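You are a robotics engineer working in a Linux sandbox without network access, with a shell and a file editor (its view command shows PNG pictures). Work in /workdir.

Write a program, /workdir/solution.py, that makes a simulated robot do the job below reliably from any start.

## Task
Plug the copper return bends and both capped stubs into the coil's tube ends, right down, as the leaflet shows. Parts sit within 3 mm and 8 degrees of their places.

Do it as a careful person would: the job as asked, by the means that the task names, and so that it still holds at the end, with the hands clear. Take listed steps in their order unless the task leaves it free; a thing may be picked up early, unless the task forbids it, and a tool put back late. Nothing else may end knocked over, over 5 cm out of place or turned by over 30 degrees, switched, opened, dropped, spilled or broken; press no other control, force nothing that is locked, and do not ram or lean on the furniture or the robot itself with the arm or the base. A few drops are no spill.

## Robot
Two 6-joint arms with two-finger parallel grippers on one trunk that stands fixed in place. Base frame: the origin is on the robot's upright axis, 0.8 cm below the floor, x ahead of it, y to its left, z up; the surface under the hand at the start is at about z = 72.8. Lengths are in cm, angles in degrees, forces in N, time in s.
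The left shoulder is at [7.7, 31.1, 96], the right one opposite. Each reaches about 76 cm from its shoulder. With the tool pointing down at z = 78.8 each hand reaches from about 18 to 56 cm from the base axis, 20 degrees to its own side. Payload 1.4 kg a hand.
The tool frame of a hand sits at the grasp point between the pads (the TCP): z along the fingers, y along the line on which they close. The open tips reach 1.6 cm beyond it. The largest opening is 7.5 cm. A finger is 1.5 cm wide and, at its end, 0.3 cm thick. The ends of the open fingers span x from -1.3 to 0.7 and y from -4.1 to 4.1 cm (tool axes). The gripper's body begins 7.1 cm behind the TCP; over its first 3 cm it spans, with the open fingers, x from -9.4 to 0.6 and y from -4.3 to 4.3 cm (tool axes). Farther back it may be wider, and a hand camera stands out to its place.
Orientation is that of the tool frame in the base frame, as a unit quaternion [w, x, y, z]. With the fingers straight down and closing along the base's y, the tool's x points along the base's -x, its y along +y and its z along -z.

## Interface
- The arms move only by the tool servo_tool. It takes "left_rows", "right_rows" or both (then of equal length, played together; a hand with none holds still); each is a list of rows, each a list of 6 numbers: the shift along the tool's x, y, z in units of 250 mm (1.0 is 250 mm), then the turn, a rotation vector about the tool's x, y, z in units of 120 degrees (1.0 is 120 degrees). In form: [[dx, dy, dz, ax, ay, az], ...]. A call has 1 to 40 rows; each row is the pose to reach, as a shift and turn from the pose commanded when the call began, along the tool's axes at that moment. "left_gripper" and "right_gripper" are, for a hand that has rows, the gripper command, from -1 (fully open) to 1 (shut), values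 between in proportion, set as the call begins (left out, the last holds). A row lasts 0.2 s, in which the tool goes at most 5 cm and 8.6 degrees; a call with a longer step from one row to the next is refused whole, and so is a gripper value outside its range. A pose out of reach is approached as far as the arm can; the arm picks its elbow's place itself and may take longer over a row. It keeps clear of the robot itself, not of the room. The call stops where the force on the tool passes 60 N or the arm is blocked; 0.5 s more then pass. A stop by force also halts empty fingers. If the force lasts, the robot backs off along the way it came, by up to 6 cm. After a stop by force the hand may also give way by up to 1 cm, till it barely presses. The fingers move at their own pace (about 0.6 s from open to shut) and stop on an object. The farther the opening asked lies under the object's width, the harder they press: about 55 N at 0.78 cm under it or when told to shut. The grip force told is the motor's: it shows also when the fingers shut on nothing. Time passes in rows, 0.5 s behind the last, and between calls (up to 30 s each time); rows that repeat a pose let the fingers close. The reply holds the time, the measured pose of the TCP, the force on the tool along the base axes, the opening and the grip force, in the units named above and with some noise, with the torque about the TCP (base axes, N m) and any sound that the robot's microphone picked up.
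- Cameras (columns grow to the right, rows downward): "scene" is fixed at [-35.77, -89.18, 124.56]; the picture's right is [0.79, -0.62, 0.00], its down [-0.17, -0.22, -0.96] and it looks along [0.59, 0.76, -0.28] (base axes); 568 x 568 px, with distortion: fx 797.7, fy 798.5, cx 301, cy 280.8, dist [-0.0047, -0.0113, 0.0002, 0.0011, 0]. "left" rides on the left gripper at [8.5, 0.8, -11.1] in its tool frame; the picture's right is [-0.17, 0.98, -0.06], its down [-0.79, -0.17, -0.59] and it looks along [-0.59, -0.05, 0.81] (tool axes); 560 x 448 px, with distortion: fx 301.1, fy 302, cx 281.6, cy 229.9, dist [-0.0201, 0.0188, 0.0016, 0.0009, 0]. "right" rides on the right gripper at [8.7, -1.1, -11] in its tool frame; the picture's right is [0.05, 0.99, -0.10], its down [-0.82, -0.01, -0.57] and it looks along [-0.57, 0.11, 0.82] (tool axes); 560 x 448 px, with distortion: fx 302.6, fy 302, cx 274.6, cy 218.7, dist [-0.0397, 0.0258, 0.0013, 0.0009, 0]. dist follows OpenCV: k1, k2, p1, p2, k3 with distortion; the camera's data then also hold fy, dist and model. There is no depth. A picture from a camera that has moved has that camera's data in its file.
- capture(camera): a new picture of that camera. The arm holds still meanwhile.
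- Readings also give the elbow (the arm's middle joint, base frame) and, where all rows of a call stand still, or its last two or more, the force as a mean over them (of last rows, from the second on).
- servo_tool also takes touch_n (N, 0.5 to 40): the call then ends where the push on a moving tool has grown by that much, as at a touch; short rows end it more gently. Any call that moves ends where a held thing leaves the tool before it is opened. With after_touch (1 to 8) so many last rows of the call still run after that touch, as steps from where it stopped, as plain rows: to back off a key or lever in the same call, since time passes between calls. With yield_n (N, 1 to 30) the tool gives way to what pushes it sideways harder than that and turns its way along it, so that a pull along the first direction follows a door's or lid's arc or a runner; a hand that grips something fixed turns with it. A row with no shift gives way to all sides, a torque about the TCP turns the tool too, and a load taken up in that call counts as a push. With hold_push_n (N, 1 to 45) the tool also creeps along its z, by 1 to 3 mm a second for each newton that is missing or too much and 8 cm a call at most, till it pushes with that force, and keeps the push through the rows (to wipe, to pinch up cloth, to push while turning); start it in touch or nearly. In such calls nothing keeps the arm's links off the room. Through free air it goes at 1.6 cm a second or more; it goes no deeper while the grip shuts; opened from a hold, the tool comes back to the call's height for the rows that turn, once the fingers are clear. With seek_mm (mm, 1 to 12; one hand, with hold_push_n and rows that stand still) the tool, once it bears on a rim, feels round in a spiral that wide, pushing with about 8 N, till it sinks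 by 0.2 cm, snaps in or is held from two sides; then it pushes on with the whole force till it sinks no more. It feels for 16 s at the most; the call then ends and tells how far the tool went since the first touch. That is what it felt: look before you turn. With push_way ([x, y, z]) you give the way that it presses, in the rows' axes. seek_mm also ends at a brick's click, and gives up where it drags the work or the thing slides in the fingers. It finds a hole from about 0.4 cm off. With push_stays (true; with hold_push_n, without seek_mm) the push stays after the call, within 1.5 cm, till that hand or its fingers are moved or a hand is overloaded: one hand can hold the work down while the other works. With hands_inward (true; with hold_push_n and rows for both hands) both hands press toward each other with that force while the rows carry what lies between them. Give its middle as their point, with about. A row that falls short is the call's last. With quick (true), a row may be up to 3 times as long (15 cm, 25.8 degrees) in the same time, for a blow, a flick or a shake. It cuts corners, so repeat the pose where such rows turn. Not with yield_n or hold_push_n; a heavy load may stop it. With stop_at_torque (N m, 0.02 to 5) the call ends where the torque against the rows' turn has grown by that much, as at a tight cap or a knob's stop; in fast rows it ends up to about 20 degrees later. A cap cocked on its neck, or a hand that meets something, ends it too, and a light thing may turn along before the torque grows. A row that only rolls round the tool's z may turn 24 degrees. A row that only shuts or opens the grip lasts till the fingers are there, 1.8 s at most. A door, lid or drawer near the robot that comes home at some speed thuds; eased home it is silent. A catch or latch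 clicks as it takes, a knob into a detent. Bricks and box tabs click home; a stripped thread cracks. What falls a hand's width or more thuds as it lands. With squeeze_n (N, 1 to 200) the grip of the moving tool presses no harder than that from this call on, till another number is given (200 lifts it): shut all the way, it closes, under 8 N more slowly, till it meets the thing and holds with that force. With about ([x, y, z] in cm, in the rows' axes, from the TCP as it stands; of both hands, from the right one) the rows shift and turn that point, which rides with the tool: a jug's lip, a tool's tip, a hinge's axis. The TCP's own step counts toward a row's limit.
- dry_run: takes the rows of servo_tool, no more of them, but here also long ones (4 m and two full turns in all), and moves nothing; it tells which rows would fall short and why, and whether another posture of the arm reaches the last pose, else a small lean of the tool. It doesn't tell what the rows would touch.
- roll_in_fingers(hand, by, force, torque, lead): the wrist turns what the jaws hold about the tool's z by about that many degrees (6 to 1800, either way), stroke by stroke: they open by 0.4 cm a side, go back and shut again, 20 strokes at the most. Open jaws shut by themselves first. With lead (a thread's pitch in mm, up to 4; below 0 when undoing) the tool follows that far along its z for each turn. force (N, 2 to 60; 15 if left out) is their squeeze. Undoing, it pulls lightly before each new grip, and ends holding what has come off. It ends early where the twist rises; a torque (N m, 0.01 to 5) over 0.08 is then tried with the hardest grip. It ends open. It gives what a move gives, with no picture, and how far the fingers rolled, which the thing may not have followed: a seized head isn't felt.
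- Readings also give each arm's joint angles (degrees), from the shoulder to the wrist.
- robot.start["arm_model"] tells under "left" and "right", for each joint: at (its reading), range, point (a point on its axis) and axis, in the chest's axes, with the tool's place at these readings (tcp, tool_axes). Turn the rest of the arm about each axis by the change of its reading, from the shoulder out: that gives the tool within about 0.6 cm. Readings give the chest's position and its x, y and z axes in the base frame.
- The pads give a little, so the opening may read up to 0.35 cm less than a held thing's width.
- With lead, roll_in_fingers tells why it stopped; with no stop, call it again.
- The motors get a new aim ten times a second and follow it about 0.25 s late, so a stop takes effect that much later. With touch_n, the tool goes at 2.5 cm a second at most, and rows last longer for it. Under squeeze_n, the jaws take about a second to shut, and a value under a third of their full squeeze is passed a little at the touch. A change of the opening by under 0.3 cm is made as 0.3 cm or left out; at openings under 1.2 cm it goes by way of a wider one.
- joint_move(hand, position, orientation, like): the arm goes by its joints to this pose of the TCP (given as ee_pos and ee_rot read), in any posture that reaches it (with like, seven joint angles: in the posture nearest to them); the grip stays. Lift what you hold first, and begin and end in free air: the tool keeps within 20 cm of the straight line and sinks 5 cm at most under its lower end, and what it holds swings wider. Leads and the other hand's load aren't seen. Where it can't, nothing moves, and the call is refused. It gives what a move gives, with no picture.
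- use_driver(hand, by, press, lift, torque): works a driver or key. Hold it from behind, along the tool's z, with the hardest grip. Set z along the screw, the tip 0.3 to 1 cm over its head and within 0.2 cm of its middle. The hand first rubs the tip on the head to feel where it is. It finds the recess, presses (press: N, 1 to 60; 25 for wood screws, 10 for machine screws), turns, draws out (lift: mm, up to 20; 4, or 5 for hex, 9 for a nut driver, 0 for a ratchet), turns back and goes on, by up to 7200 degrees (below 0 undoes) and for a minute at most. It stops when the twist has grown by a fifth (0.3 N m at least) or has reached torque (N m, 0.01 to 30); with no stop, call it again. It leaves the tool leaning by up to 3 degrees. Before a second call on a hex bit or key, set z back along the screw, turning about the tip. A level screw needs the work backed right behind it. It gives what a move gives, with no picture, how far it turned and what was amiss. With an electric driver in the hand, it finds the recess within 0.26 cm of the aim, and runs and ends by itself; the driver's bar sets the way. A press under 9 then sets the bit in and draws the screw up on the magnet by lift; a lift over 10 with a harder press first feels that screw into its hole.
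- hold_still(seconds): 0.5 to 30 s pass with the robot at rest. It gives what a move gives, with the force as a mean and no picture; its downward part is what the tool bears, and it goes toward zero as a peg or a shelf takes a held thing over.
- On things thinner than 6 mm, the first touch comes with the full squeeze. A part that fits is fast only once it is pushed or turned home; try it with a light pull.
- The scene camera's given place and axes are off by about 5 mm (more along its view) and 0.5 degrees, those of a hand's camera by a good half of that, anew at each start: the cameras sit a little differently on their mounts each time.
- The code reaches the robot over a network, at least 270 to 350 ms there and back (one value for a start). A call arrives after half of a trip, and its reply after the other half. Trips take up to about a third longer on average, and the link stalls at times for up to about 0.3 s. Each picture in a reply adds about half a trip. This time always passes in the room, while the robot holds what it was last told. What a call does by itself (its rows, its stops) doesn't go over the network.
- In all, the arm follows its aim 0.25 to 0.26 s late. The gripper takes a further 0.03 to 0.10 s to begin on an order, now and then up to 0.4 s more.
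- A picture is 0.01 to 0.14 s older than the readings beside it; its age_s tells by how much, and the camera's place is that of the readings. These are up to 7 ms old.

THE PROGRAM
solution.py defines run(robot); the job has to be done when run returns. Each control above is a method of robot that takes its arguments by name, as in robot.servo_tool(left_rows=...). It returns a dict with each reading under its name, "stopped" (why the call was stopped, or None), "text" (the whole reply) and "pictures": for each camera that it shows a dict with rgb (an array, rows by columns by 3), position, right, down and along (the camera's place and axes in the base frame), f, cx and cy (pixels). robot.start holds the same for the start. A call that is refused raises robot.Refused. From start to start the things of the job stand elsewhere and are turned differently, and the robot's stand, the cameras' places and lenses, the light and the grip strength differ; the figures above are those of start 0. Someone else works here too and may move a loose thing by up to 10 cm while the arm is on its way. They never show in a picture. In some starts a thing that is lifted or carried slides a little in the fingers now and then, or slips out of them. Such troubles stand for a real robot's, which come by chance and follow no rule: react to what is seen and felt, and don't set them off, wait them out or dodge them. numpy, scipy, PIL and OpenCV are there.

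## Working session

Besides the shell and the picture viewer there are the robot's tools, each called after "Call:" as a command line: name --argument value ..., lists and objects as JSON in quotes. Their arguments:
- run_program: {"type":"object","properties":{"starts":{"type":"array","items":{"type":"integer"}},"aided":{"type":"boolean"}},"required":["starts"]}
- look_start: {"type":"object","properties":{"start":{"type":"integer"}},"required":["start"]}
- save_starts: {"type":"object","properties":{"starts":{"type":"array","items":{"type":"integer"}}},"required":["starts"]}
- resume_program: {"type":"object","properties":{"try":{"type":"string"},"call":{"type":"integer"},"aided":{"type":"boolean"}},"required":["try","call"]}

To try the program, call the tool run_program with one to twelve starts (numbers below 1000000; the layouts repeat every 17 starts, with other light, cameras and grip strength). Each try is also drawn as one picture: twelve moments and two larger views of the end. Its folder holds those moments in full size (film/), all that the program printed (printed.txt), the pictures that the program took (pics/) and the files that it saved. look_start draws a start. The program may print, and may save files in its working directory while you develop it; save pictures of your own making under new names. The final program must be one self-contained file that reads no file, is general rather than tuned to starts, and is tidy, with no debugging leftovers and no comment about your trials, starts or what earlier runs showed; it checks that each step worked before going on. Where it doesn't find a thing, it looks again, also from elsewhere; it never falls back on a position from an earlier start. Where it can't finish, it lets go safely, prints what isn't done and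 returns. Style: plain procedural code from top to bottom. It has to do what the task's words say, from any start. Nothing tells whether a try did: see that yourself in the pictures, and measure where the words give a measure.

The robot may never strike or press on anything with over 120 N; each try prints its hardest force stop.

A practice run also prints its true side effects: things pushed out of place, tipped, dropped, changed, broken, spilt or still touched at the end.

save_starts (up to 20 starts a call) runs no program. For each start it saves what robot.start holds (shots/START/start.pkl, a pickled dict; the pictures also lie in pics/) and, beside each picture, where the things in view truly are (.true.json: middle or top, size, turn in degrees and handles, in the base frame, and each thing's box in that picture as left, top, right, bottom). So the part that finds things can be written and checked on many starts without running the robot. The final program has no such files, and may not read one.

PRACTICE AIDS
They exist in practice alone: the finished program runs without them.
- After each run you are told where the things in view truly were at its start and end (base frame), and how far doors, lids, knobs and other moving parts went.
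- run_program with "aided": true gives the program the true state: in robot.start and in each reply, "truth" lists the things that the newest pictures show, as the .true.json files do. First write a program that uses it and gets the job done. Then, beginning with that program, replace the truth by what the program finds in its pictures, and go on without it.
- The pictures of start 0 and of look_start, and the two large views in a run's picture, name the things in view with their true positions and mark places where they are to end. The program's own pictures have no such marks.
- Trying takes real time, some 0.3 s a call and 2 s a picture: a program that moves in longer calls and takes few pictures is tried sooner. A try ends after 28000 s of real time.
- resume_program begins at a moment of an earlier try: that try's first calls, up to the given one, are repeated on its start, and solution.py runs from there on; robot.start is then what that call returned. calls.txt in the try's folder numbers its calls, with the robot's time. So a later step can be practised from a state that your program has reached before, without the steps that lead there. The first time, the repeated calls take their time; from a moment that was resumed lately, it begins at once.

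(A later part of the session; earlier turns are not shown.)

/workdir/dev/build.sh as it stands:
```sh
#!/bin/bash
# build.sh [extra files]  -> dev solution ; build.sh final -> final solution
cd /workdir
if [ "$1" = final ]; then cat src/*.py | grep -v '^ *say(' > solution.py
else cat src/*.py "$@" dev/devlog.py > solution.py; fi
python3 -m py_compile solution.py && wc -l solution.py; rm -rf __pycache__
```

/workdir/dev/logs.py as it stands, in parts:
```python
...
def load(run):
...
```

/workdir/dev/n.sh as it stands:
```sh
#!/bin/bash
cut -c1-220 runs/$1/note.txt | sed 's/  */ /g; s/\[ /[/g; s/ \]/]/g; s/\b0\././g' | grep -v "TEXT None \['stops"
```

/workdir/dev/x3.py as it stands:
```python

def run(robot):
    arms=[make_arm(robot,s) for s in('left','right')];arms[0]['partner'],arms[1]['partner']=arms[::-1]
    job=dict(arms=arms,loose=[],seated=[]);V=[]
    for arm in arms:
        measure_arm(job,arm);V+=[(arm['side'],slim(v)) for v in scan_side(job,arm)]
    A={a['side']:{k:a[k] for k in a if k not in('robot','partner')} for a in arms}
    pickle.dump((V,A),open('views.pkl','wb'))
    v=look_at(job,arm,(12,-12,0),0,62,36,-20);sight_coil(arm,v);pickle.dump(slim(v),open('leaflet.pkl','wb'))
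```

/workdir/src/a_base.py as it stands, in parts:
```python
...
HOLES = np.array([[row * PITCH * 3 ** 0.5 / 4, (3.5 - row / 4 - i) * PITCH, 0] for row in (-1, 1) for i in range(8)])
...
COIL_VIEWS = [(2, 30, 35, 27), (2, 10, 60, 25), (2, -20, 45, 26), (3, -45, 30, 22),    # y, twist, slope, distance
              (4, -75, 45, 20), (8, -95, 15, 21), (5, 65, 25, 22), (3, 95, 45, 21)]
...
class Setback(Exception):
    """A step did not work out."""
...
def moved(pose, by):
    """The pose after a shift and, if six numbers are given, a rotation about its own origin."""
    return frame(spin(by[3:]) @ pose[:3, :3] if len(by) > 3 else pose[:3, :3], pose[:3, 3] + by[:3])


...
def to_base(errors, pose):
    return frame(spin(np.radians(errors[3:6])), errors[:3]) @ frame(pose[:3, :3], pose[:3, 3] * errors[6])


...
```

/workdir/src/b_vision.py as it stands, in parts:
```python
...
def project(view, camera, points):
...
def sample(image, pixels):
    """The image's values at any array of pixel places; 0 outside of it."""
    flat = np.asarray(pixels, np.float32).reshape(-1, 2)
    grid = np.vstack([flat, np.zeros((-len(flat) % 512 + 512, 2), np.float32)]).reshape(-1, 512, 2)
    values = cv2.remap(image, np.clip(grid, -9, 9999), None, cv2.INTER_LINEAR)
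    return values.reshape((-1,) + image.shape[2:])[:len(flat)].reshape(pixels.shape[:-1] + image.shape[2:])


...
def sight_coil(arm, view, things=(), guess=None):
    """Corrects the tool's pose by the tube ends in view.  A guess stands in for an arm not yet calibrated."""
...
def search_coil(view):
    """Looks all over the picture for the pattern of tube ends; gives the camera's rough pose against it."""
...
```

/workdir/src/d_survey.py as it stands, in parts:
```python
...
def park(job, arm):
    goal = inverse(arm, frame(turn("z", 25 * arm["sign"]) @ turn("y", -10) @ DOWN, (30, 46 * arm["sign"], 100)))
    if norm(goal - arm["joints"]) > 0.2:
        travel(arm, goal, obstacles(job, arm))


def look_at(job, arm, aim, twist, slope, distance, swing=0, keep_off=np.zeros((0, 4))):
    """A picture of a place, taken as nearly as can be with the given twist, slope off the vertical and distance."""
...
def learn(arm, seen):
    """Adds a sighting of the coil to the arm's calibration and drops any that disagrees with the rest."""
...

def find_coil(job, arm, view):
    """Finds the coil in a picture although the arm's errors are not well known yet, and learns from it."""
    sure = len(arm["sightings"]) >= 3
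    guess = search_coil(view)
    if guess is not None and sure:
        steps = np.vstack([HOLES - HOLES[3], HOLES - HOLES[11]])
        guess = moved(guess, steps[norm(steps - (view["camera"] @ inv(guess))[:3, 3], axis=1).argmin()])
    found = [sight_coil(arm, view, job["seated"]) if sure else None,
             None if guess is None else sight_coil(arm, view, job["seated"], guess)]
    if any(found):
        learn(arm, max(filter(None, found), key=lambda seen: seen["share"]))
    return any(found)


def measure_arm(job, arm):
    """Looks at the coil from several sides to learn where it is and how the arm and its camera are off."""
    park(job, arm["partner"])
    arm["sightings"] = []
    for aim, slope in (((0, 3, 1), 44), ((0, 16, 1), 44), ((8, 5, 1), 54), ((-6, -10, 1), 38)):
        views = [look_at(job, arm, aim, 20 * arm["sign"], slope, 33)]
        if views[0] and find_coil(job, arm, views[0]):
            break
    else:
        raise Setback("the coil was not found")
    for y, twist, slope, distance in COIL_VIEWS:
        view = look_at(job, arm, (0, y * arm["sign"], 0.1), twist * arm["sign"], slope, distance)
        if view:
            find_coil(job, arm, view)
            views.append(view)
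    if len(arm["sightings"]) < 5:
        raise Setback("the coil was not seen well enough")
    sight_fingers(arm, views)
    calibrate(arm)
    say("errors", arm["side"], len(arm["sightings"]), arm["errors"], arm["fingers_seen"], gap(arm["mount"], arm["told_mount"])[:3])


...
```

View /workdir/start0/pics/000_scene.png

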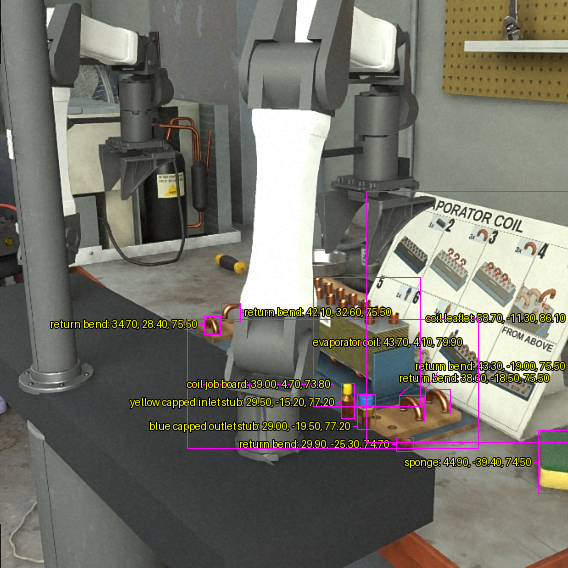

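Call:
run_program --starts '[0,2,3,4,6,8,9,10,11,12,13,14]' --aided true

```text
start 0: the program ran to its end; ended at 147 s after 60 calls; force stops 0; side effects: none; picture: runs/012_start0/film.png
truly, at the start (base frame, cm): return bend middle [34.7, 28.4, 75.5], turned 83.0 degrees; return bend middle [42.1, 32.6, 75.5], turned -10.0 degrees; return bend middle [44.1, 27.3, 75.5], turned 83.0 degrees; return bend middle [29.9, -25.3, 74.7], turned -165.0 degrees; return bend middle [38.6, -18.5, 75.5], turned 83.0 degrees; return bend middle [43.3, -19.0, 75.5], turned 83.0 degrees; yellow capped inlet stub middle [29.5, -15.2, 77.2], turned 11.0 degrees; blue capped outlet stub middle [29.0, -19.5, 77.2], turned 61.0 degrees; evaporator coil middle [43.7, 4.1, 79.9], turned -97.0 degrees; coil leaflet middle [58.7, -11.3, 86.1], turned -97.0 degrees; coil job board middle [39.0, 4.7, 73.8], turned -97.0 degrees; sponge middle [44.9, -39.4, 74.5]; paint brush middle [57.5, 29.1, 73.6], turned -86.0 degrees
truly, at the end (base frame, cm): return bend middle [34.7, 28.4, 75.5], turned 83.0 degrees; return bend middle [42.1, 32.6, 75.5], turned -10.0 degrees; return bend middle [44.1, 27.3, 75.5], turned 83.0 degrees; return bend middle [48.8, 26.8, 75.5], turned 84.0 degrees; return bend middle [29.9, -25.3, 74.7], turned -165.0 degrees; return bend middle [38.6, -18.5, 75.5], turned 83.0 degrees; return bend middle [43.3, -19.0, 75.5], turned 83.0 degrees; yellow capped inlet stub middle [29.5, -15.2, 77.2], turned 11.0 degrees; blue capped outlet stub middle [29.0, -19.5, 77.2], turned 61.0 degrees; evaporator coil middle [43.7, 4.1, 79.9], turned -97.0 degrees; coil leaflet middle [58.7, -11.3, 86.1], turned -97.0 degrees; coil job board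 middle [39.0, 4.7, 73.8], turned -97.0 degrees; sponge middle [44.9, -39.4, 74.5]; paint brush middle [57.5, 29.1, 73.6], turned -86.0 degrees
truly, parts that move: long nose pliers handle turns from 0 (shut) to 35 (open) degrees: -0 at the start, -0 to -0 on the way, -0 at the end; degreaser spray trigger turns from 0 (shut) to 20 (open) degrees: -0 at the start, -0 to -0 on the way, -0 at the end
calls 61 real 144 cpu 7

start 2: the program ran to its end; ended at 142 s after 60 calls; force stops 0; side effects: none; picture: runs/012_start2/film.png
truly, at the start (base frame, cm): return bend middle [37.5, 26.6, 74.2], turned 95.0 degrees; return bend middle [42.2, 27.0, 74.2], turned 95.0 degrees; return bend middle [46.8, 27.5, 74.2], turned 95.0 degrees; return bend middle [51.5, 27.9, 74.2], turned 95.0 degrees; return bend middle [44.4, -23.5, 74.2], turned 24.0 degrees; return bend middle [43.4, -28.8, 73.4], turned -47.0 degrees; return bend middle [55.5, -17.7, 74.2], turned 95.0 degrees; yellow capped inlet stub middle [42.2, -11.9, 75.9], turned -92.0 degrees; blue capped outlet stub middle [39.4, -22.5, 75.9], turned 123.0 degrees
truly, at the end (base frame, cm): return bend middle [37.5, 26.6, 74.2], turned 95.0 degrees; return bend middle [42.2, 27.0, 74.2], turned 95.0 degrees; return bend middle [46.8, 27.5, 74.2], turned 95.0 degrees; return bend middle [51.5, 27.9, 74.2], turned 95.0 degrees; return bend middle [44.4, -23.5, 74.2], turned 24.0 degrees; return bend middle [43.4, -28.8, 73.4], turned -47.0 degrees; return bend middle [55.5, -17.7, 74.2], turned 95.0 degrees; yellow capped inlet stub middle [42.2, -11.9, 75.9], turned -92.0 degrees; blue capped outlet stub middle [39.4, -22.5, 75.9], turned 123.0 degrees; evaporator coil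 middle [51.2, 4.9, 78.6], turned -85.0 degrees; coil job board middle [46.5, 4.4, 72.5], turned -85.0 degrees; coil leaflet middle [69.4, -7.1, 84.9], turned -85.0 degrees; long nose pliers handle middle [78.6, 4.2, 72.6], turned to -0.0 degrees (shut 0.0, open 35.0); paint brush middle [60.8, 32.3, 72.5], turned -80.0 degrees; long screwdriver middle [58.8, 60.8, 73.1], turned -81.0 degrees
truly, parts that move: long nose pliers handle turns from 0 (shut) to 35 (open) degrees: -0 at the start, -0 to -0 on the way, -0 at the end; bench scale tare button slides from 0 (shut) to 2 (open) mm: -0 at the start, -0 to -0 on the way, -0 at the end; degreaser spray trigger turns from 0 (shut) to 20 (open) degrees: -0 at the start, -0 to -0 on the way, -0 at the end
calls 61 real 140 cpu 7

start 3: the program ran to its end; ended at 143 s after 60 calls; force stops 0; side effects: none; picture: runs/012_start3/film.png
truly, at the start (base frame, cm): return bend middle [29.7, 30.7, 75.5], turned 12.0 degrees; return bend middle [34.9, 36.8, 75.5], turned 96.0 degrees; return bend middle [39.7, 37.3, 75.5], turned 96.0 degrees; return bend middle [45.4, 43.3, 75.1], turned -49.0 degrees; return bend middle [39.8, -18.1, 73.3], turned 4.0 degrees; return bend middle [44.5, -9.5, 75.5], turned 96.0 degrees; return bend middle [49.3, -9.0, 75.5], turned 96.0 degrees; yellow capped inlet stub middle [32.4, -3.5, 77.2], turned -48.0 degrees; blue capped outlet stub middle [34.4, -14.8, 77.2], turned -73.0 degrees; evaporator coil middle [44.5, 14.2, 80.0], turned -84.0 degrees; coil job board middle [39.7, 13.7, 73.7], turned -84.0 degrees; paint brush middle [53.7, 41.8, 73.6], turned -85.0 degrees; coil leaflet middle [61.0, 3.7, 86.0], turned -84.0 degrees; wire brush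 middle [62.7, 39.1, 74.8], turned -84.0 degrees; sponge middle [55.3, -26.5, 74.4]
truly, at the end (base frame, cm): return bend middle [29.7, 30.7, 75.5], turned 12.0 degrees; return bend middle [34.9, 36.8, 75.5], turned 96.0 degrees; return bend middle [39.7, 37.3, 75.5], turned 96.0 degrees; return bend middle [45.4, 43.3, 75.1], turned -49.0 degrees; return bend middle [39.8, -18.1, 73.3], turned 4.0 degrees; return bend middle [44.5, -9.5, 75.5], turned 96.0 degrees; return bend middle [49.3, -9.0, 75.5], turned 96.0 degrees; yellow capped inlet stub middle [32.4, -3.5, 77.2], turned -48.0 degrees; blue capped outlet stub middle [34.4, -14.8, 77.2], turned -73.0 degrees; evaporator coil middle [44.5, 14.2, 80.0], turned -84.0 degrees; coil leaflet middle [61.0, 3.7, 86.0], turned -84.0 degrees; coil job board middle [39.7, 13.7, 73.7], turned -84.0 degrees; paint brush middle [53.7, 41.8, 73.6], turned -85.0 degrees; sponge middle [55.3, -26.5, 74.4]; wire brush middle [62.7, 39.1, 74.8], turned -84.0 degrees
truly, parts that move: bench scale tare button slides from 0 (shut) to 2 (open) mm: -0 at the start, -0 to -0 on the way, -0 at the end
calls 61 real 136 cpu 8

start 4: the program ran to its end; ended at 141 s after 60 calls; force stops 0; side effects: none; picture: runs/012_start4/film.png
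truly, at the start (base frame, cm): return bend middle [44.7, 29.3, 74.0], turned -68.0 degrees; return bend middle [48.5, 36.0, 74.0], turned 91.0 degrees; return bend middle [53.5, 36.1, 74.0], turned 91.0 degrees; return bend middle [61.1, 36.6, 74.0], turned -87.0 degrees; return bend middle [49.5, -12.7, 74.0], turned 91.0 degrees; return bend middle [54.4, -12.6, 74.0], turned 91.0 degrees; return bend middle [60.6, -20.4, 73.1], turned 78.0 degrees; yellow capped inlet stub middle [40.3, -13.8, 74.8], turned -56.0 degrees; blue capped outlet stub middle [44.4, -17.2, 75.7], turned 164.0 degrees
truly, at the end (base frame, cm): return bend middle [44.7, 29.3, 74.0], turned -68.0 degrees; return bend middle [48.5, 36.0, 74.0], turned 91.0 degrees; return bend middle [53.5, 36.1, 74.0], turned 91.0 degrees; return bend middle [61.1, 36.6, 74.0], turned -87.0 degrees; return bend middle [49.5, -12.7, 74.0], turned 91.0 degrees; return bend middle [54.4, -12.6, 74.0], turned 91.0 degrees; return bend middle [60.6, -20.4, 73.1], turned 78.0 degrees; yellow capped inlet stub middle [40.3, -13.8, 74.8], turned -56.0 degrees; blue capped outlet stub middle [44.4, -17.2, 75.7], turned 164.0 degrees; evaporator coil middle [56.4, 11.8, 78.7], turned -89.0 degrees; coil leaflet middle [73.2, -3.4, 84.4], turned -89.0 degrees; coil job board middle [51.5, 11.7, 72.2], turned -89.0 degrees; long nose pliers handle middle [83.1, 7.3, 72.2], turned to -0.0 degrees (shut 0.0, open 35.0)
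truly, parts that move: long nose pliers handle turns from 0 (shut) to 35 (open) degrees: -0 at the start, -0 to -0 on the way, -0 at the end; degreaser spray trigger turns from 0 (shut) to 20 (open) degrees: -0 at the start, -0 to -0 on the way, -0 at the end
calls 61 real 140 cpu 7

start 6: the program ran to its end; ended at 140 s after 60 calls; force stops 0; side effects: none; picture: runs/012_start6/film.png
truly, at the start (base frame, cm): return bend middle [39.2, 16.4, 74.5], turned 85.0 degrees; return bend middle [39.7, 21.6, 74.5], turned -6.0 degrees; return bend middle [47.5, 26.1, 72.3], turned -37.0 degrees; return bend middle [52.7, 22.1, 74.1], turned 93.0 degrees; return bend middle [40.3, -32.5, 74.5], turned 85.0 degrees; return bend middle [45.2, -32.9, 74.5], turned 85.0 degrees; return bend middle [50.2, -33.3, 74.5], turned 85.0 degrees; yellow capped inlet stub middle [35.5, -29.8, 76.3], turned -106.0 degrees; blue capped outlet stub middle [33.4, -36.9, 76.3], turned -54.0 degrees; evaporator coil middle [49.6, -8.8, 79.2], turned -95.0 degrees; coil job board middle [44.7, -8.5, 72.7], turned -95.0 degrees
truly, at the end (base frame, cm): return bend middle [39.2, 16.4, 74.5], turned 85.0 degrees; return bend middle [39.7, 21.6, 74.5], turned -6.0 degrees; return bend middle [47.5, 26.1, 72.3], turned -37.0 degrees; return bend middle [52.7, 22.1, 74.1], turned 93.0 degrees; return bend middle [40.3, -32.5, 74.5], turned 85.0 degrees; return bend middle [45.2, -32.9, 74.5], turned 85.0 degrees; return bend middle [50.2, -33.3, 74.5], turned 85.0 degrees; yellow capped inlet stub middle [35.5, -29.8, 76.3], turned -106.0 degrees; blue capped outlet stub middle [33.4, -36.9, 76.3], turned -54.0 degrees; evaporator coil middle [49.6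, -8.8, 79.2], turned -95.0 degrees; coil job board middle [44.7, -8.5, 72.7], turned -95.0 degrees; coil leaflet middle [65.0, -23.6, 85.0], turned -95.0 degrees; long nose pliers handle middle [75.9, -14.1, 72.7], turned to -0.0 degrees (shut 0.0, open 35.0); wiring loom middle [57.4, 74.2, 81.2]; control box middle [39.2, 84.8, 80.4], turned 26.0 degrees; long nose pliers middle [78.0, -16.2, 72.5], turned -91.0 degrees
truly, parts that move: degreaser spray trigger turns from 0 (shut) to 20 (open) degrees: -0 at the start, -0 to -0 on the way, -0 at the end; long nose pliers handle turns from 0 (shut) to 35 (open) degrees: -0 at the start, -0 to -0 on the way, -0 at the end
calls 61 real 139 cpu 7

start 8: the program ran to its end; ended at 137 s after 60 calls; force stops 0; side effects: none; picture: runs/012_start8/film.png
truly, at the start (base frame, cm): return bend middle [37.7, 15.0, 74.3], turned -117.0 degrees; return bend middle [42.2, 27.5, 74.3], turned 87.0 degrees; return bend middle [35.6, 34.7, 73.5], turned -164.0 degrees; return bend middle [51.5, 27.0, 74.3], turned 87.0 degrees; return bend middle [39.8, -18.5, 74.3], turned 87.0 degrees; return bend middle [44.5, -18.8, 74.3], turned 87.0 degrees; return bend middle [49.7, -26.0, 74.0], turned -90.0 degrees; yellow capped inlet stub middle [31.3, -12.7, 75.1], turned -148.0 degrees; blue capped outlet stub middle [30.6, -25.7, 75.1], turned -122.0 degrees; evaporator coil middle [48.0, 4.1, 78.8], turned -93.0 degrees; coil job board middle [43.3, 4.4, 72.6], turned -93.0 degrees; sponge middle [58.4, -42.9, 73.3]
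truly, at the end (base frame, cm): return bend middle [37.7, 15.0, 74.3], turned -117.0 degrees; return bend middle [42.2, 27.5, 74.3], turned 87.0 degrees; return bend middle [35.6, 34.7, 73.5], turned -164.0 degrees; return bend middle [51.5, 27.0, 74.3], turned 87.0 degrees; return bend middle [39.8, -18.5, 74.3], turned 87.0 degrees; return bend middle [44.5, -18.8, 74.3], turned 87.0 degrees; yellow capped inlet stub middle [31.3, -12.7, 75.1], turned -148.0 degrees; blue capped outlet stub middle [30.6, -25.7, 75.1], turned -122.0 degrees; evaporator coil middle [48.0, 4.1, 78.8], turned -93.0 degrees; coil job board middle [43.3, 4.4, 72.6], turned -93.0 degrees; coil leaflet middle [64.1, -10.2, 84.9], turned -93.0 degrees; paint brush middle [61.2, 31.0, 72.4], turned -80.0 degrees
truly, parts that move: bench scale tare button slides from 0 (shut) to 2 (open) mm: -0 at the start, -0 to -0 on the way, -0 at the end; degreaser spray trigger turns from 0 (shut) to 20 (open) degrees: -0 at the start, -0 to -0 on the way, -0 at the end
calls 61 real 133 cpu 7

start 9: the program ran to its end; ended at 139 s after 60 calls; force stops 0; side effects: none; picture: runs/012_start9/film.png
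truly, at the start (base frame, cm): return bend middle [44.6, 8.5, 74.1], turned 91.0 degrees; return bend middle [52.9, 20.4, 74.1], turned 84.0 degrees; return bend middle [57.6, 19.9, 74.1], turned 84.0 degrees; return bend middle [62.3, 19.4, 74.1], turned 84.0 degrees; return bend middle [48.0, -25.8, 74.1], turned 84.0 degrees; return bend middle [53.3, -32.6, 72.5], turned -37.0 degrees; return bend middle [57.4, -26.8, 74.1], turned 84.0 degrees; yellow capped inlet stub middle [41.4, -21.4, 75.7], turned 25.0 degrees; blue capped outlet stub middle [40.5, -31.9, 74.9], turned 112.0 degrees
truly, at the end (base frame, cm): return bend middle [44.6, 8.5, 74.1], turned 91.0 degrees; return bend middle [52.9, 20.4, 74.1], turned 84.0 degrees; return bend middle [57.6, 19.9, 74.1], turned 84.0 degrees; return bend middle [62.3, 19.4, 74.1], turned 84.0 degrees; return bend middle [48.0, -25.8, 74.1], turned 84.0 degrees; return bend middle [53.3, -32.6, 72.5], turned -37.0 degrees; return bend middle [57.4, -26.8, 74.1], turned 84.0 degrees; yellow capped inlet stub middle [41.4, -21.4, 75.7], turned 25.0 degrees; blue capped outlet stub middle [40.5, -31.9, 74.9], turned 112.0 degrees; evaporator coil middle [57.5, -3.4, 78.5], turned -96.0 degrees; coil job board middle [52.8, -2.9, 72.3], turned -96.0 degrees; coil leaflet middle [72.7, -18.6, 84.6], turned -96.0 degrees; long nose pliers handle middle [83.9, -9.2, 72.4], turned to -0.0 degrees (shut 0.0, open 35.0)
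truly, parts that move: long nose pliers handle turns from 0 (shut) to 35 (open) degrees: -0 at the start, -0 to -0 on the way, -0 at the end; degreaser spray trigger turns from 0 (shut) to 20 (open) degrees: -0 at the start, -0 to -0 on the way, -0 at the end
calls 61 real 137 cpu 8

start 10: the program ran to its end; ended at 141 s after 60 calls; force stops 0; side effects: none; picture: runs/012_start10/film.png
truly, at the start (base frame, cm): return bend middle [27.5, 11.2, 74.1], turned -113.0 degrees; return bend middle [34.8, 10.6, 74.5], turned -100.0 degrees; return bend middle [42.5, 23.0, 74.5], turned 84.0 degrees; return bend middle [31.2, -16.1, 74.5], turned -102.0 degrees; return bend middle [32.4, -32.1, 72.3], turned -8.0 degrees; return bend middle [37.1, -33.7, 72.3], turned -77.0 degrees; yellow capped inlet stub middle [24.5, -15.8, 75.3], turned -18.0 degrees; blue capped outlet stub middle [25.8, -20.7, 76.2], turned -174.0 degrees; evaporator coil middle [42.7, -1.3, 79.1], turned -96.0 degrees; coil job board middle [37.8, -0.8, 72.7], turned -96.0 degrees; coil leaflet middle [57.8, -16.3, 85.0], turned -96.0 degrees; sponge middle [48.8, -44.9, 73.3]; paint brush middle [57.5, 23.8, 72.5], turned -89.0 degrees
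truly, at the end (base frame, cm): return bend middle [27.5, 11.2, 74.1], turned -113.0 degrees; return bend middle [34.8, 10.6, 74.5], turned -100.0 degrees; return bend middle [42.5, 23.0, 74.5], turned 84.0 degrees; return bend middle [47.4, 22.5, 74.5], turned 84.0 degrees; return bend middle [31.2, -16.1, 74.5], turned -102.0 degrees; return bend middle [32.4, -32.1, 72.3], turned -8.0 degrees; return bend middle [37.1, -33.7, 72.3], turned -77.0 degrees; yellow capped inlet stub middle [24.5, -15.8, 75.3], turned -18.0 degrees; blue capped outlet stub middle [25.8, -20.7, 76.2], turned -174.0 degrees; evaporator coil middle [42.7, -1.3, 79.1], turned -96.0 degrees; coil leaflet middle [57.8, -16.3, 85.0], turned -96.0 degrees; coil job board middle [37.8, -0.8, 72.7], turned -96.0 degrees; long screwdriver middle [60.3, 52.3, 73.4], turned -92.0 degrees; long nose pliers handle middle [68.9, -6.8, 72.7], turned to -0.0 degrees (shut 0.0, open 35.0); paint brush middle [57.5, 23.8, 72.5], turned -89.0 degrees
truly, parts that move: degreaser spray trigger turns from 0 (shut) to 20 (open) degrees: -0 at the start, -0 to -0 on the way, -0 at the end; long nose pliers handle turns from 0 (shut) to 35 (open) degrees: -0 at the start, -0 to -0 on the way, -0 at the end; bench scale tare button slides from 0 (shut) to 2 (open) mm: -0 at the start, -0 to -0 on the way, -0 at the end
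calls 61 real 145 cpu 9

start 11: the program ran to its end; ended at 145 s after 60 calls; force stops 0; side effects: none; picture: runs/012_start11/film.png
truly, at the start (base frame, cm): return bend middle [50.2, 9.0, 75.0], turned 81.0 degrees; return bend middle [52.7, 24.2, 75.0], turned 84.0 degrees; return bend middle [57.6, 23.6, 75.0], turned 84.0 degrees; return bend middle [62.4, 23.1, 75.0], turned 84.0 degrees; return bend middle [49.4, -18.9, 75.0], turned 165.0 degrees; return bend middle [50.5, -31.9, 72.8], turned 8.0 degrees; return bend middle [57.2, -24.7, 75.0], turned 84.0 degrees; yellow capped inlet stub middle [42.9, -15.7, 76.7], turned -33.0 degrees; blue capped outlet stub middle [37.9, -22.7, 75.8], turned 102.0 degrees
truly, at the end (base frame, cm): return bend middle [50.2, 9.0, 75.0], turned 81.0 degrees; return bend middle [52.7, 24.2, 75.0], turned 84.0 degrees; return bend middle [57.6, 23.6, 75.0], turned 84.0 degrees; return bend middle [62.4, 23.1, 75.0], turned 84.0 degrees; return bend middle [49.4, -18.9, 75.0], turned 165.0 degrees; return bend middle [50.5, -31.9, 72.8], turned 8.0 degrees; return bend middle [57.2, -24.7, 75.0], turned 84.0 degrees; yellow capped inlet stub middle [42.9, -15.7, 76.7], turned -33.0 degrees; blue capped outlet stub middle [37.9, -22.7, 75.8], turned 102.0 degrees; evaporator coil middle [57.4, -0.5, 79.6], turned -96.0 degrees; coil job board middle [52.5, 0.0, 73.2], turned -96.0 degrees; coil leaflet middle [72.4, -15.8, 85.4], turned -96.0 degrees
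truly, parts that move: long nose pliers handle turns from 0 (shut) to 35 (open) degrees: -0 at the start, -0 to -0 on the way, -0 at the end; bench scale tare button slides from 0 (shut) to 2 (open) mm: -0 at the start, -0 to -0 on the way, -0 at the end; degreaser spray trigger turns from 0 (shut) to 20 (open) degrees: -0 at the start, -0 to -0 on the way, -0 at the end
calls 61 real 148 cpu 8

start 12: the program ran to its end; ended at 140 s after 60 calls; force stops 0; side effects: none; picture: runs/012_start12/film.png
truly, at the start (base frame, cm): return bend middle [35.4, 10.8, 74.7], turned 144.0 degrees; return bend middle [41.5, 16.7, 74.7], turned -94.0 degrees; return bend middle [46.2, 16.3, 74.7], turned 86.0 degrees; return bend middle [51.0, 15.9, 74.7], turned 86.0 degrees; return bend middle [37.9, -29.9, 74.7], turned 86.0 degrees; return bend middle [39.6, -37.2, 74.3], turned -84.0 degrees; return bend middle [48.3, -38.0, 72.9], turned 6.0 degrees; yellow capped inlet stub middle [31.6, -24.5, 76.4], turned 33.0 degrees; blue capped outlet stub middle [29.8, -36.8, 75.5], turned 82.0 degrees; evaporator coil middle [46.8, -7.2, 79.2], turned -94.0 degrees; coil job board middle [42.1, -6.8, 73.0], turned -94.0 degrees; coil leaflet middle [62.5, -21.9, 85.3], turned -94.0 degrees; sponge middle [55.7, -49.1, 73.6]
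truly, at the end (base frame, cm): return bend middle [35.4, 10.8, 74.7], turned 144.0 degrees; return bend middle [41.5, 16.7, 74.7], turned -94.0 degrees; return bend middle [46.2, 16.3, 74.7], turned 86.0 degrees; return bend middle [51.0, 15.9, 74.7], turned 86.0 degrees; return bend middle [37.9, -29.9, 74.7], turned 86.0 degrees; return bend middle [39.6, -37.2, 74.3], turned -84.0 degrees; return bend middle [48.3, -38.0, 72.9], turned 6.0 degrees; yellow capped inlet stub middle [31.6, -24.5, 76.4], turned 33.0 degrees; blue capped outlet stub middle [29.8, -36.8, 75.5], turned 82.0 degrees; evaporator coil middle [46.8, -7.2, 79.2], turned -94.0 degrees; coil job board middle [42.1, -6.8, 73.0], turned -94.0 degrees; coil leaflet middle [62.5, -21.9, 85.3], turned -94.0 degrees; thermostat dial middle [30.2, 84.5, 85.5], turned to -50.0 degrees (shut -50.0, open 50.0); long nose pliers handle middle [73.3, -12.1, 73.1], turned to -0.0 degrees (shut 0.0, open 35.0); wiring loom middle [54.5, 75.9, 81.5]; long screwdriver middle [63.5, 46.7, 73.7], turned -90.0 degrees
truly, parts that move: degreaser spray trigger turns from 0 (shut) to 20 (open) degrees: -0 at the start, -0 to -0 on the way, -0 at the end; thermostat dial turns from -50 (shut) to 50 (open) degrees: -50 at the start, -50 to -50 on the way, -50 at the end; long nose pliers handle turns from 0 (shut) to 35 (open) degrees: -0 at the start, -0 to -0 on the way, -0 at the end
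calls 61 real 144 cpu 8

start 13: the program ran to its end; ended at 144 s after 60 calls; force stops 0; side effects: none; picture: runs/012_start13/film.png
truly, at the start (base frame, cm): return bend middle [44.8, 12.9, 74.6], turned 114.0 degrees; return bend middle [53.4, 36.8, 72.4], turned -45.0 degrees; return bend middle [55.6, 23.6, 74.6], turned 85.0 degrees; return bend middle [60.0, 28.2, 74.6], turned 161.0 degrees; return bend middle [46.3, -24.7, 74.6], turned 85.0 degrees; return bend middle [52.8, -29.9, 74.6], turned 177.0 degrees; return bend middle [56.3, -25.6, 74.6], turned 85.0 degrees; yellow capped inlet stub middle [39.2, -19.7, 76.4], turned 90.0 degrees; blue capped outlet stub middle [41.2, -26.6, 76.4], turned 97.0 degrees
truly, at the end (base frame, cm): return bend middle [44.8, 12.9, 74.6], turned 114.0 degrees; return bend middle [53.4, 36.8, 72.4], turned -45.0 degrees; return bend middle [55.6, 23.6, 74.6], turned 85.0 degrees; return bend middle [60.0, 28.2, 74.6], turned 161.0 degrees; return bend middle [46.3, -24.7, 74.6], turned 85.0 degrees; return bend middle [52.8, -29.9, 74.6], turned 177.0 degrees; return bend middle [56.3, -25.6, 74.6], turned 85.0 degrees; yellow capped inlet stub middle [39.2, -19.7, 76.4], turned 90.0 degrees; blue capped outlet stub middle [41.2, -26.6, 76.4], turned 97.0 degrees; evaporator coil middle [56.0, -1.0, 79.3], turned -95.0 degrees; coil leaflet middle [71.2, -15.9, 85.0], turned -95.0 degrees; coil job board middle [51.0, -0.6, 72.8], turned -95.0 degrees; long nose pliers handle middle [82.2, -6.4, 72.8], turned to -0.0 degrees (shut 0.0, open 35.0)
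truly, parts that move: long nose pliers handle turns from 0 (shut) to 35 (open) degrees: -0 at the start, -0 to -0 on the way, -0 at the end
calls 61 real 135 cpu 7

start 14: the program ran to its end; ended at 38 s after 19 calls; force stops 0; side effects: none; picture: runs/012_start14/film.png
truly, at the start (base frame, cm): return bend middle [30.6, 25.3, 73.5], turned 52.0 degrees; return bend middle [36.9, 39.8, 73.9], turned 95.0 degrees; return bend middle [41.6, 40.2, 73.9], turned 95.0 degrees; return bend middle [40.2, 47.9, 73.0], turned -5.0 degrees; return bend middle [38.4, 1.9, 73.9], turned 49.0 degrees; return bend middle [46.0, -13.1, 73.0], turned 3.0 degrees; return bend middle [50.3, -4.8, 73.9], turned 95.0 degrees; yellow capped inlet stub middle [34.0, -6.3, 75.5], turned 33.0 degrees; blue capped outlet stub middle [35.6, -14.3, 74.7], turned -96.0 degrees; evaporator coil middle [45.9, 17.7, 78.3], turned -85.0 degrees; coil job board middle [41.3, 17.3, 72.2], turned -85.0 degrees; paint brush middle [54.9, 45.8, 72.0], turned -78.0 degrees; sponge middle [58.9, -25.8, 72.9]; coil leaflet middle [63.9, 5.8, 84.5], turned -85.0 degrees; wire brush middle [63.4, 42.4, 73.2], turned -70.0 degrees
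truly, at the end (base frame, cm): return bend middle [30.6, 25.3, 73.5], turned 52.0 degrees; return bend middle [36.9, 39.8, 73.9], turned 95.0 degrees; return bend middle [40.2, 47.9, 73.0], turned -5.0 degrees; return bend middle [38.4, 1.9, 73.9], turned 49.0 degrees; return bend middle [46.0, -13.1, 73.0], turned 3.0 degrees; return bend middle [50.3, -4.8, 73.9], turned 95.0 degrees; yellow capped inlet stub middle [34.0, -6.3, 75.5], turned 33.0 degrees; blue capped outlet stub middle [35.6, -14.3, 74.7], turned -96.0 degrees; evaporator coil middle [45.9, 17.7, 78.3], turned -85.0 degrees; coil job board middle [41.3, 17.3, 72.2], turned -85.0 degrees; paint brush middle [54.9, 45.8, 72.0], turned -78.0 degrees; coil leaflet middle [63.9, 5.8, 84.5], turned -85.0 degrees; wire brush middle [63.4, 42.4, 73.2], turned -70.0 degrees; long nose pliers middle [75.2, 19.8, 72.0], turned -73.0 degrees; nut driver middle [71.3, 45.8, 72.8], turned -87.0 degrees; sponge middle [58.9, -25.8, 72.9]
truly, parts that move: long nose pliers handle turns from 0 (shut) to 35 (open) degrees: -0 at the start, -0 to -0 on the way, -0 at the end
Traceback (most recent call last):
  File "solution.py", line 980, in run
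    try: _run(Spy(robot))
         ~~~~^^^^^^^^^^^^
  File "solution.py", line 949, in run
    measure_arm(job,arm);V+=[(arm['side'],slim(v)) for v in scan_side(job,arm)]
    ~~~~~~~~~~~^^^^^^^^^
  File "solution.py", line 921, in measure_arm
    raise Setback("the coil was not seen well enough")
<run_path>.Setback: the coil was not seen well enough

calls 20 real 37 cpu 2
```

```bash
cd /workdir && dev/n.sh 012_start14; for s in 0 2 3 4 6 8 9 10 11 12 13; do echo == $s; dev/n.sh 012_start$s; done; cat dev/mont.py
```

```text
[7] drop left .84 444 0 3 5.95
[9] drop left .79 390 2 3 10.97
[11] drop left .82 376 2 3 10.66
[13] drop left .86 325 2 3 6.95
== 0
[19] errors left 9 [44.68 5.27 86.22 -.29 .54 -5.94 1.01 -1.2 .35 -1.82 3.41 -2.55 .07 .05 .23 .66 .93 .4] True [.17 -.06 -.52]
[48] errors right 9 [43.1 4.12 86.53 .47 .62 -6.92 1.01 -.93 .17 1.28 .34 .3 .06 .05 .28 .64 .87 .53] True [.1 . -.21]
== 2
[19] errors left 9 [51.27 4.16 85.26 -.37 .51 4.15 1. -1.36 .02 -1.03 -2.98 -6.22 .07 .05 .22 .69 .87 .48] True [.46 .1 -.84]
[48] errors right 9 [49. 5.03 85.65 .26 .26 4.99 1. -1.24 .27 5.8 -.22 3.13 .08 .04 .21 .68 .79 .5] True [-.12 .23 -.09]
== 3
[19] errors left 9 [43.51 14.43 86.56 . .27 5.91 1.03 -.92 .37 2. .84 -.81 .07 .06 .22 .67 .81 .75] True [.02 .01 -.38]
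[48] errors right 9 [44.74 12.75 86.71 .48 .7 5.05 1.02 -.46 .06 1.21 3.99 -3.87 .07 .05 .26 .66 .71 .63] True [.08 .3 -.42]
== 4
[19] errors left 9 [57.77 11.56 85.4 -.22 .23 .88 1.06 -1.11 -.16 -3.06 -.2 1.57 .08 .05 .2 .66 .91 .5] True [.03 .05 -.37]
[48] errors right 8 [55.35 12.12 85.8 .21 .3 1.58 1.06 -.62 -.73 3. -.19 2.01 .09 .04 .34 .84 .93 .47] True [-.19 .42 -.29]
== 6
[19] errors left 9 [49.47 -8.77 86.23 -.28 .42 -4.68 1.06 -.69 -.43 .66 .18 -.27 .07 .04 .24 .66 .83 .62] True [-.07 .06 -.53]
[48] errors right 9 [51.13 -9.95 85.61 -.07 .29 -5.15 1.07 -.93 -.17 -2.8 3.78 1. .08 .05 .27 .68 .7 .67] True [.14 .18 -.35]
== 8
[19] errors left 9 [46.25 3.92 85.61 -.36 .6 -3.14 1.01 -.89 -.1 4.31 -.62 -.96 .06 .05 .32 .74 .9 .51] True [-.03 .08 -.93]
[48] errors right 9 [47.35 4.57 85.19 .13 .22 -2.31 1. -.99 .29 .67 -1.13 .77 .08 .05 .22 .66 .82 .54] True [.25 .11 .06]
== 9
[19] errors left 9 [57.32 -3.5 85.42 -.31 .31 -6.15 1.01 -1.29 .12 .23 -.07 .27 .06 .05 .27 .74 1.05 .36] True [.14 .41 -.74]
[48] errors right 9 [57.33 -3.38 85.07 .08 .12 -5.65 1.01 -1.23 .13 .34 -.01 -.28 .07 .05 .16 .63 .93 .54] True [-.06 .38 -.04]
== 10
[19] errors left 9 [42.1 -1.59 86.18 -.37 .57 -5.87 1.05 -1.22 . 1.29 -.47 2.07 .07 .05 .24 .67 .9 .45] True [.47 .18 -.58]
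[48] errors right 9 [42.64 -1.3 85.82 .31 .31 -5.42 1.05 -1.09 .16 -.07 .55 .34 .08 .05 .23 .64 .93 .43] True [.07 .11 -.12]
== 11
[19] errors left 9 [58.43 -.78 86.16 -.01 .4 -6.73 1.05 -.85 -.41 -2.49 -1.06 -3.67 .07 .04 .28 .74 .72 .65] True [-.27 -.25 .01]
[48] errors right 9 [57.83 -1.02 86.21 .07 .08 -6.38 1.05 -.97 -.06 -.72 1.28 -.78 .07 .05 .23 .7 .92 .72] True [-.2 .13 .24]
== 12
[19] errors left 9 [47.45 -6.85 85.69 -.26 .51 -4.29 1.01 -.67 -.38 -.87 1.33 1.44 .08 .05 .24 .69 .69 .68] True [-.19 -.14 -.15]
[48] errors right 9 [46.87 -7.22 85.58 .15 .26 -4.32 1.02 -.89 .01 -.14 .54 1.57 .08 .06 .2 .66 .83 .69] True [.58 .27 -.35]
== 13
[19] errors left 9 [57.08 -1.1 85.88 -.23 .25 -5.52 1.05 -.9 .43 -4.49 -.46 -1.15 .13 .03 .35 .57 .63 .46] True [-.48 .09 -.59]
[48] errors right 9 [55.78 -.34 85.84 .08 .32 -4.44 1.06 -.93 .36 -.84 -.78 5.02 .07 .06 .2 .66 .85 .59] True [.08 .42 -.2]
import sys,cv2,numpy as np
def mont(files,out,cols=3,scale=1.0):
    ims=[cv2.imread(f) if isinstance(f,str) else f for f in files]
    h=max(i.shape[0] for i in ims); w=max(i.shape[1] for i in ims)
    rows=(len(ims)+cols-1)//cols
    M=np.zeros((rows*h,cols*w,3),np.uint8)
    for k,i in enumerate(ims):
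        M[k//cols*h:k//cols*h+i.shape[0],k%cols*w:k%cols*w+i.shape[1]]=i
        if isinstance(files[k],str): cv2.putText(M,files[k][-28:],(k%cols*w+3,k//cols*h+12),0,0.4,(0,255,255),1)
    if scale!=1: M=cv2.resize(M,None,fx=scale,fy=scale,interpolation=cv2.INTER_AREA if scale<1 else cv2.INTER_CUBIC)
    cv2.imwrite(out,M)
if __name__=='__main__':
    mont(sys.argv[4:],sys.argv[1],int(sys.argv[2]),float(sys.argv[3]))
```

```bash
cd /workdir && cat > dev/t20.py <<'E'
import sys;sys.path.insert(0,'dev')
from fake import *
L=pickle.load(open('runs/012_start14/log.pkl','rb'))
ims=[list(r['pictures'].values())[0]['rgb'][...,::-1] for n,k,r,t in L if n=='capture']
print(len(ims))
ims=[cv2.resize(np.ascontiguousarray(i),None,fx=.7,fy=.7,interpolation=cv2.INTER_AREA) for i in ims]
while len(ims)%3: ims.append(ims[0]*0)
cv2.imwrite('v/a.png',np.vstack([np.hstack(ims[i:i+3]) for i in range(0,len(ims),3)]))
E
OMP_NUM_THREADS=1 python3 dev/t20.py
```

```text
9
```

View /workdir/v/a.png

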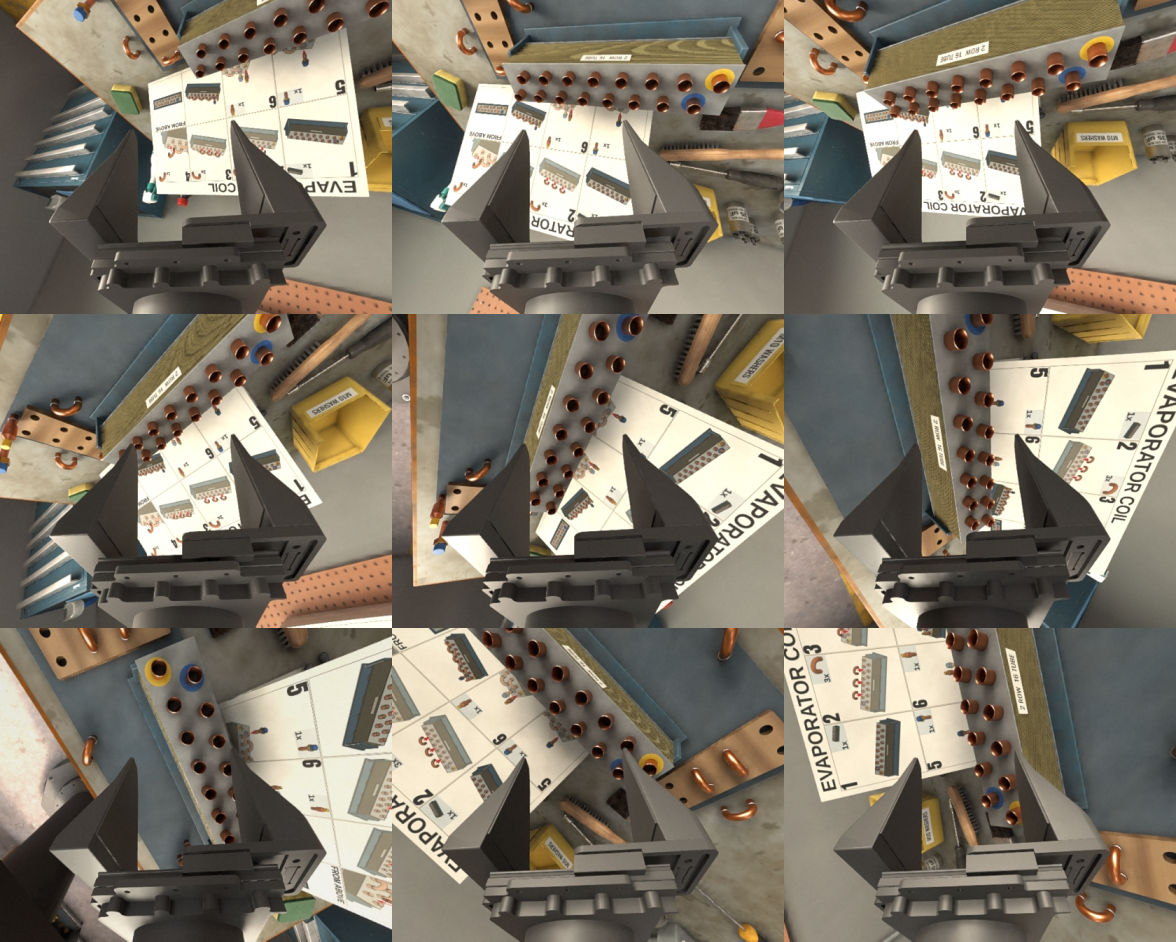

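```bash
cd /workdir && python3 - <<'E'
s=open('src/d_survey.py').read()
old=s[s.index("def find_coil"):s.index("    for y, twist, slope, distance in COIL_VIEWS")]
new='''def find_coil(job, arm, view):
    """Finds the coil in a picture although the arm's errors are not well known yet, and learns from it."""
    guess, found = search_coil(view), []
    if len(arm["sightings"]) >= 3:
        if guess is not None:
            steps = np.vstack([HOLES - HOLES[3], HOLES - HOLES[11]])
            guess = moved(guess, steps[norm(steps - (view["camera"] @ inv(guess))[:3, 3], axis=1).argmin()])
        found.append(sight_coil(arm, view, job["seated"]))
    elif guess is not None and sample(1 - view["hand"], project(view, guess, HOLES[[0, 15]] * 1.25)).min() < 0.5:
        if not arm["sightings"]:      # with an end out of sight the pattern may be a pitch off: use it only to aim
            arm["errors"][:2] = to_base(arm["errors"], view["camera"] @ inv(guess))[:2, 3]
        return False
    if guess is not None:
        found.append(sight_coil(arm, view, job["seated"], guess))
    if any(found):
        learn(arm, max(filter(None, found), key=lambda seen: seen["share"]))
    return any(found)


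def measure_arm(job, arm):
    """Looks at the coil from several sides to learn where it is and how the arm and its camera are off."""
    park(job, arm["partner"])
    arm["sightings"] = []
    for x, y in ((0, 3), (0, 0), (0, 15), (0, 0), (8, 5), (0, 0), (-6, -10), (0, 0)):
        views = [look_at(job, arm, (x, y, 1), 20 * arm["sign"], 44 + x, 33)]
        if views[0] and find_coil(job, arm, views[0]):
            break
    else:
        raise Setback("the coil was not found")
'''
s=s.replace(old,new);open('src/d_survey.py','w').write(s)
E
dev/build.sh dev/x3.py
```

```text
995 solution.py
```

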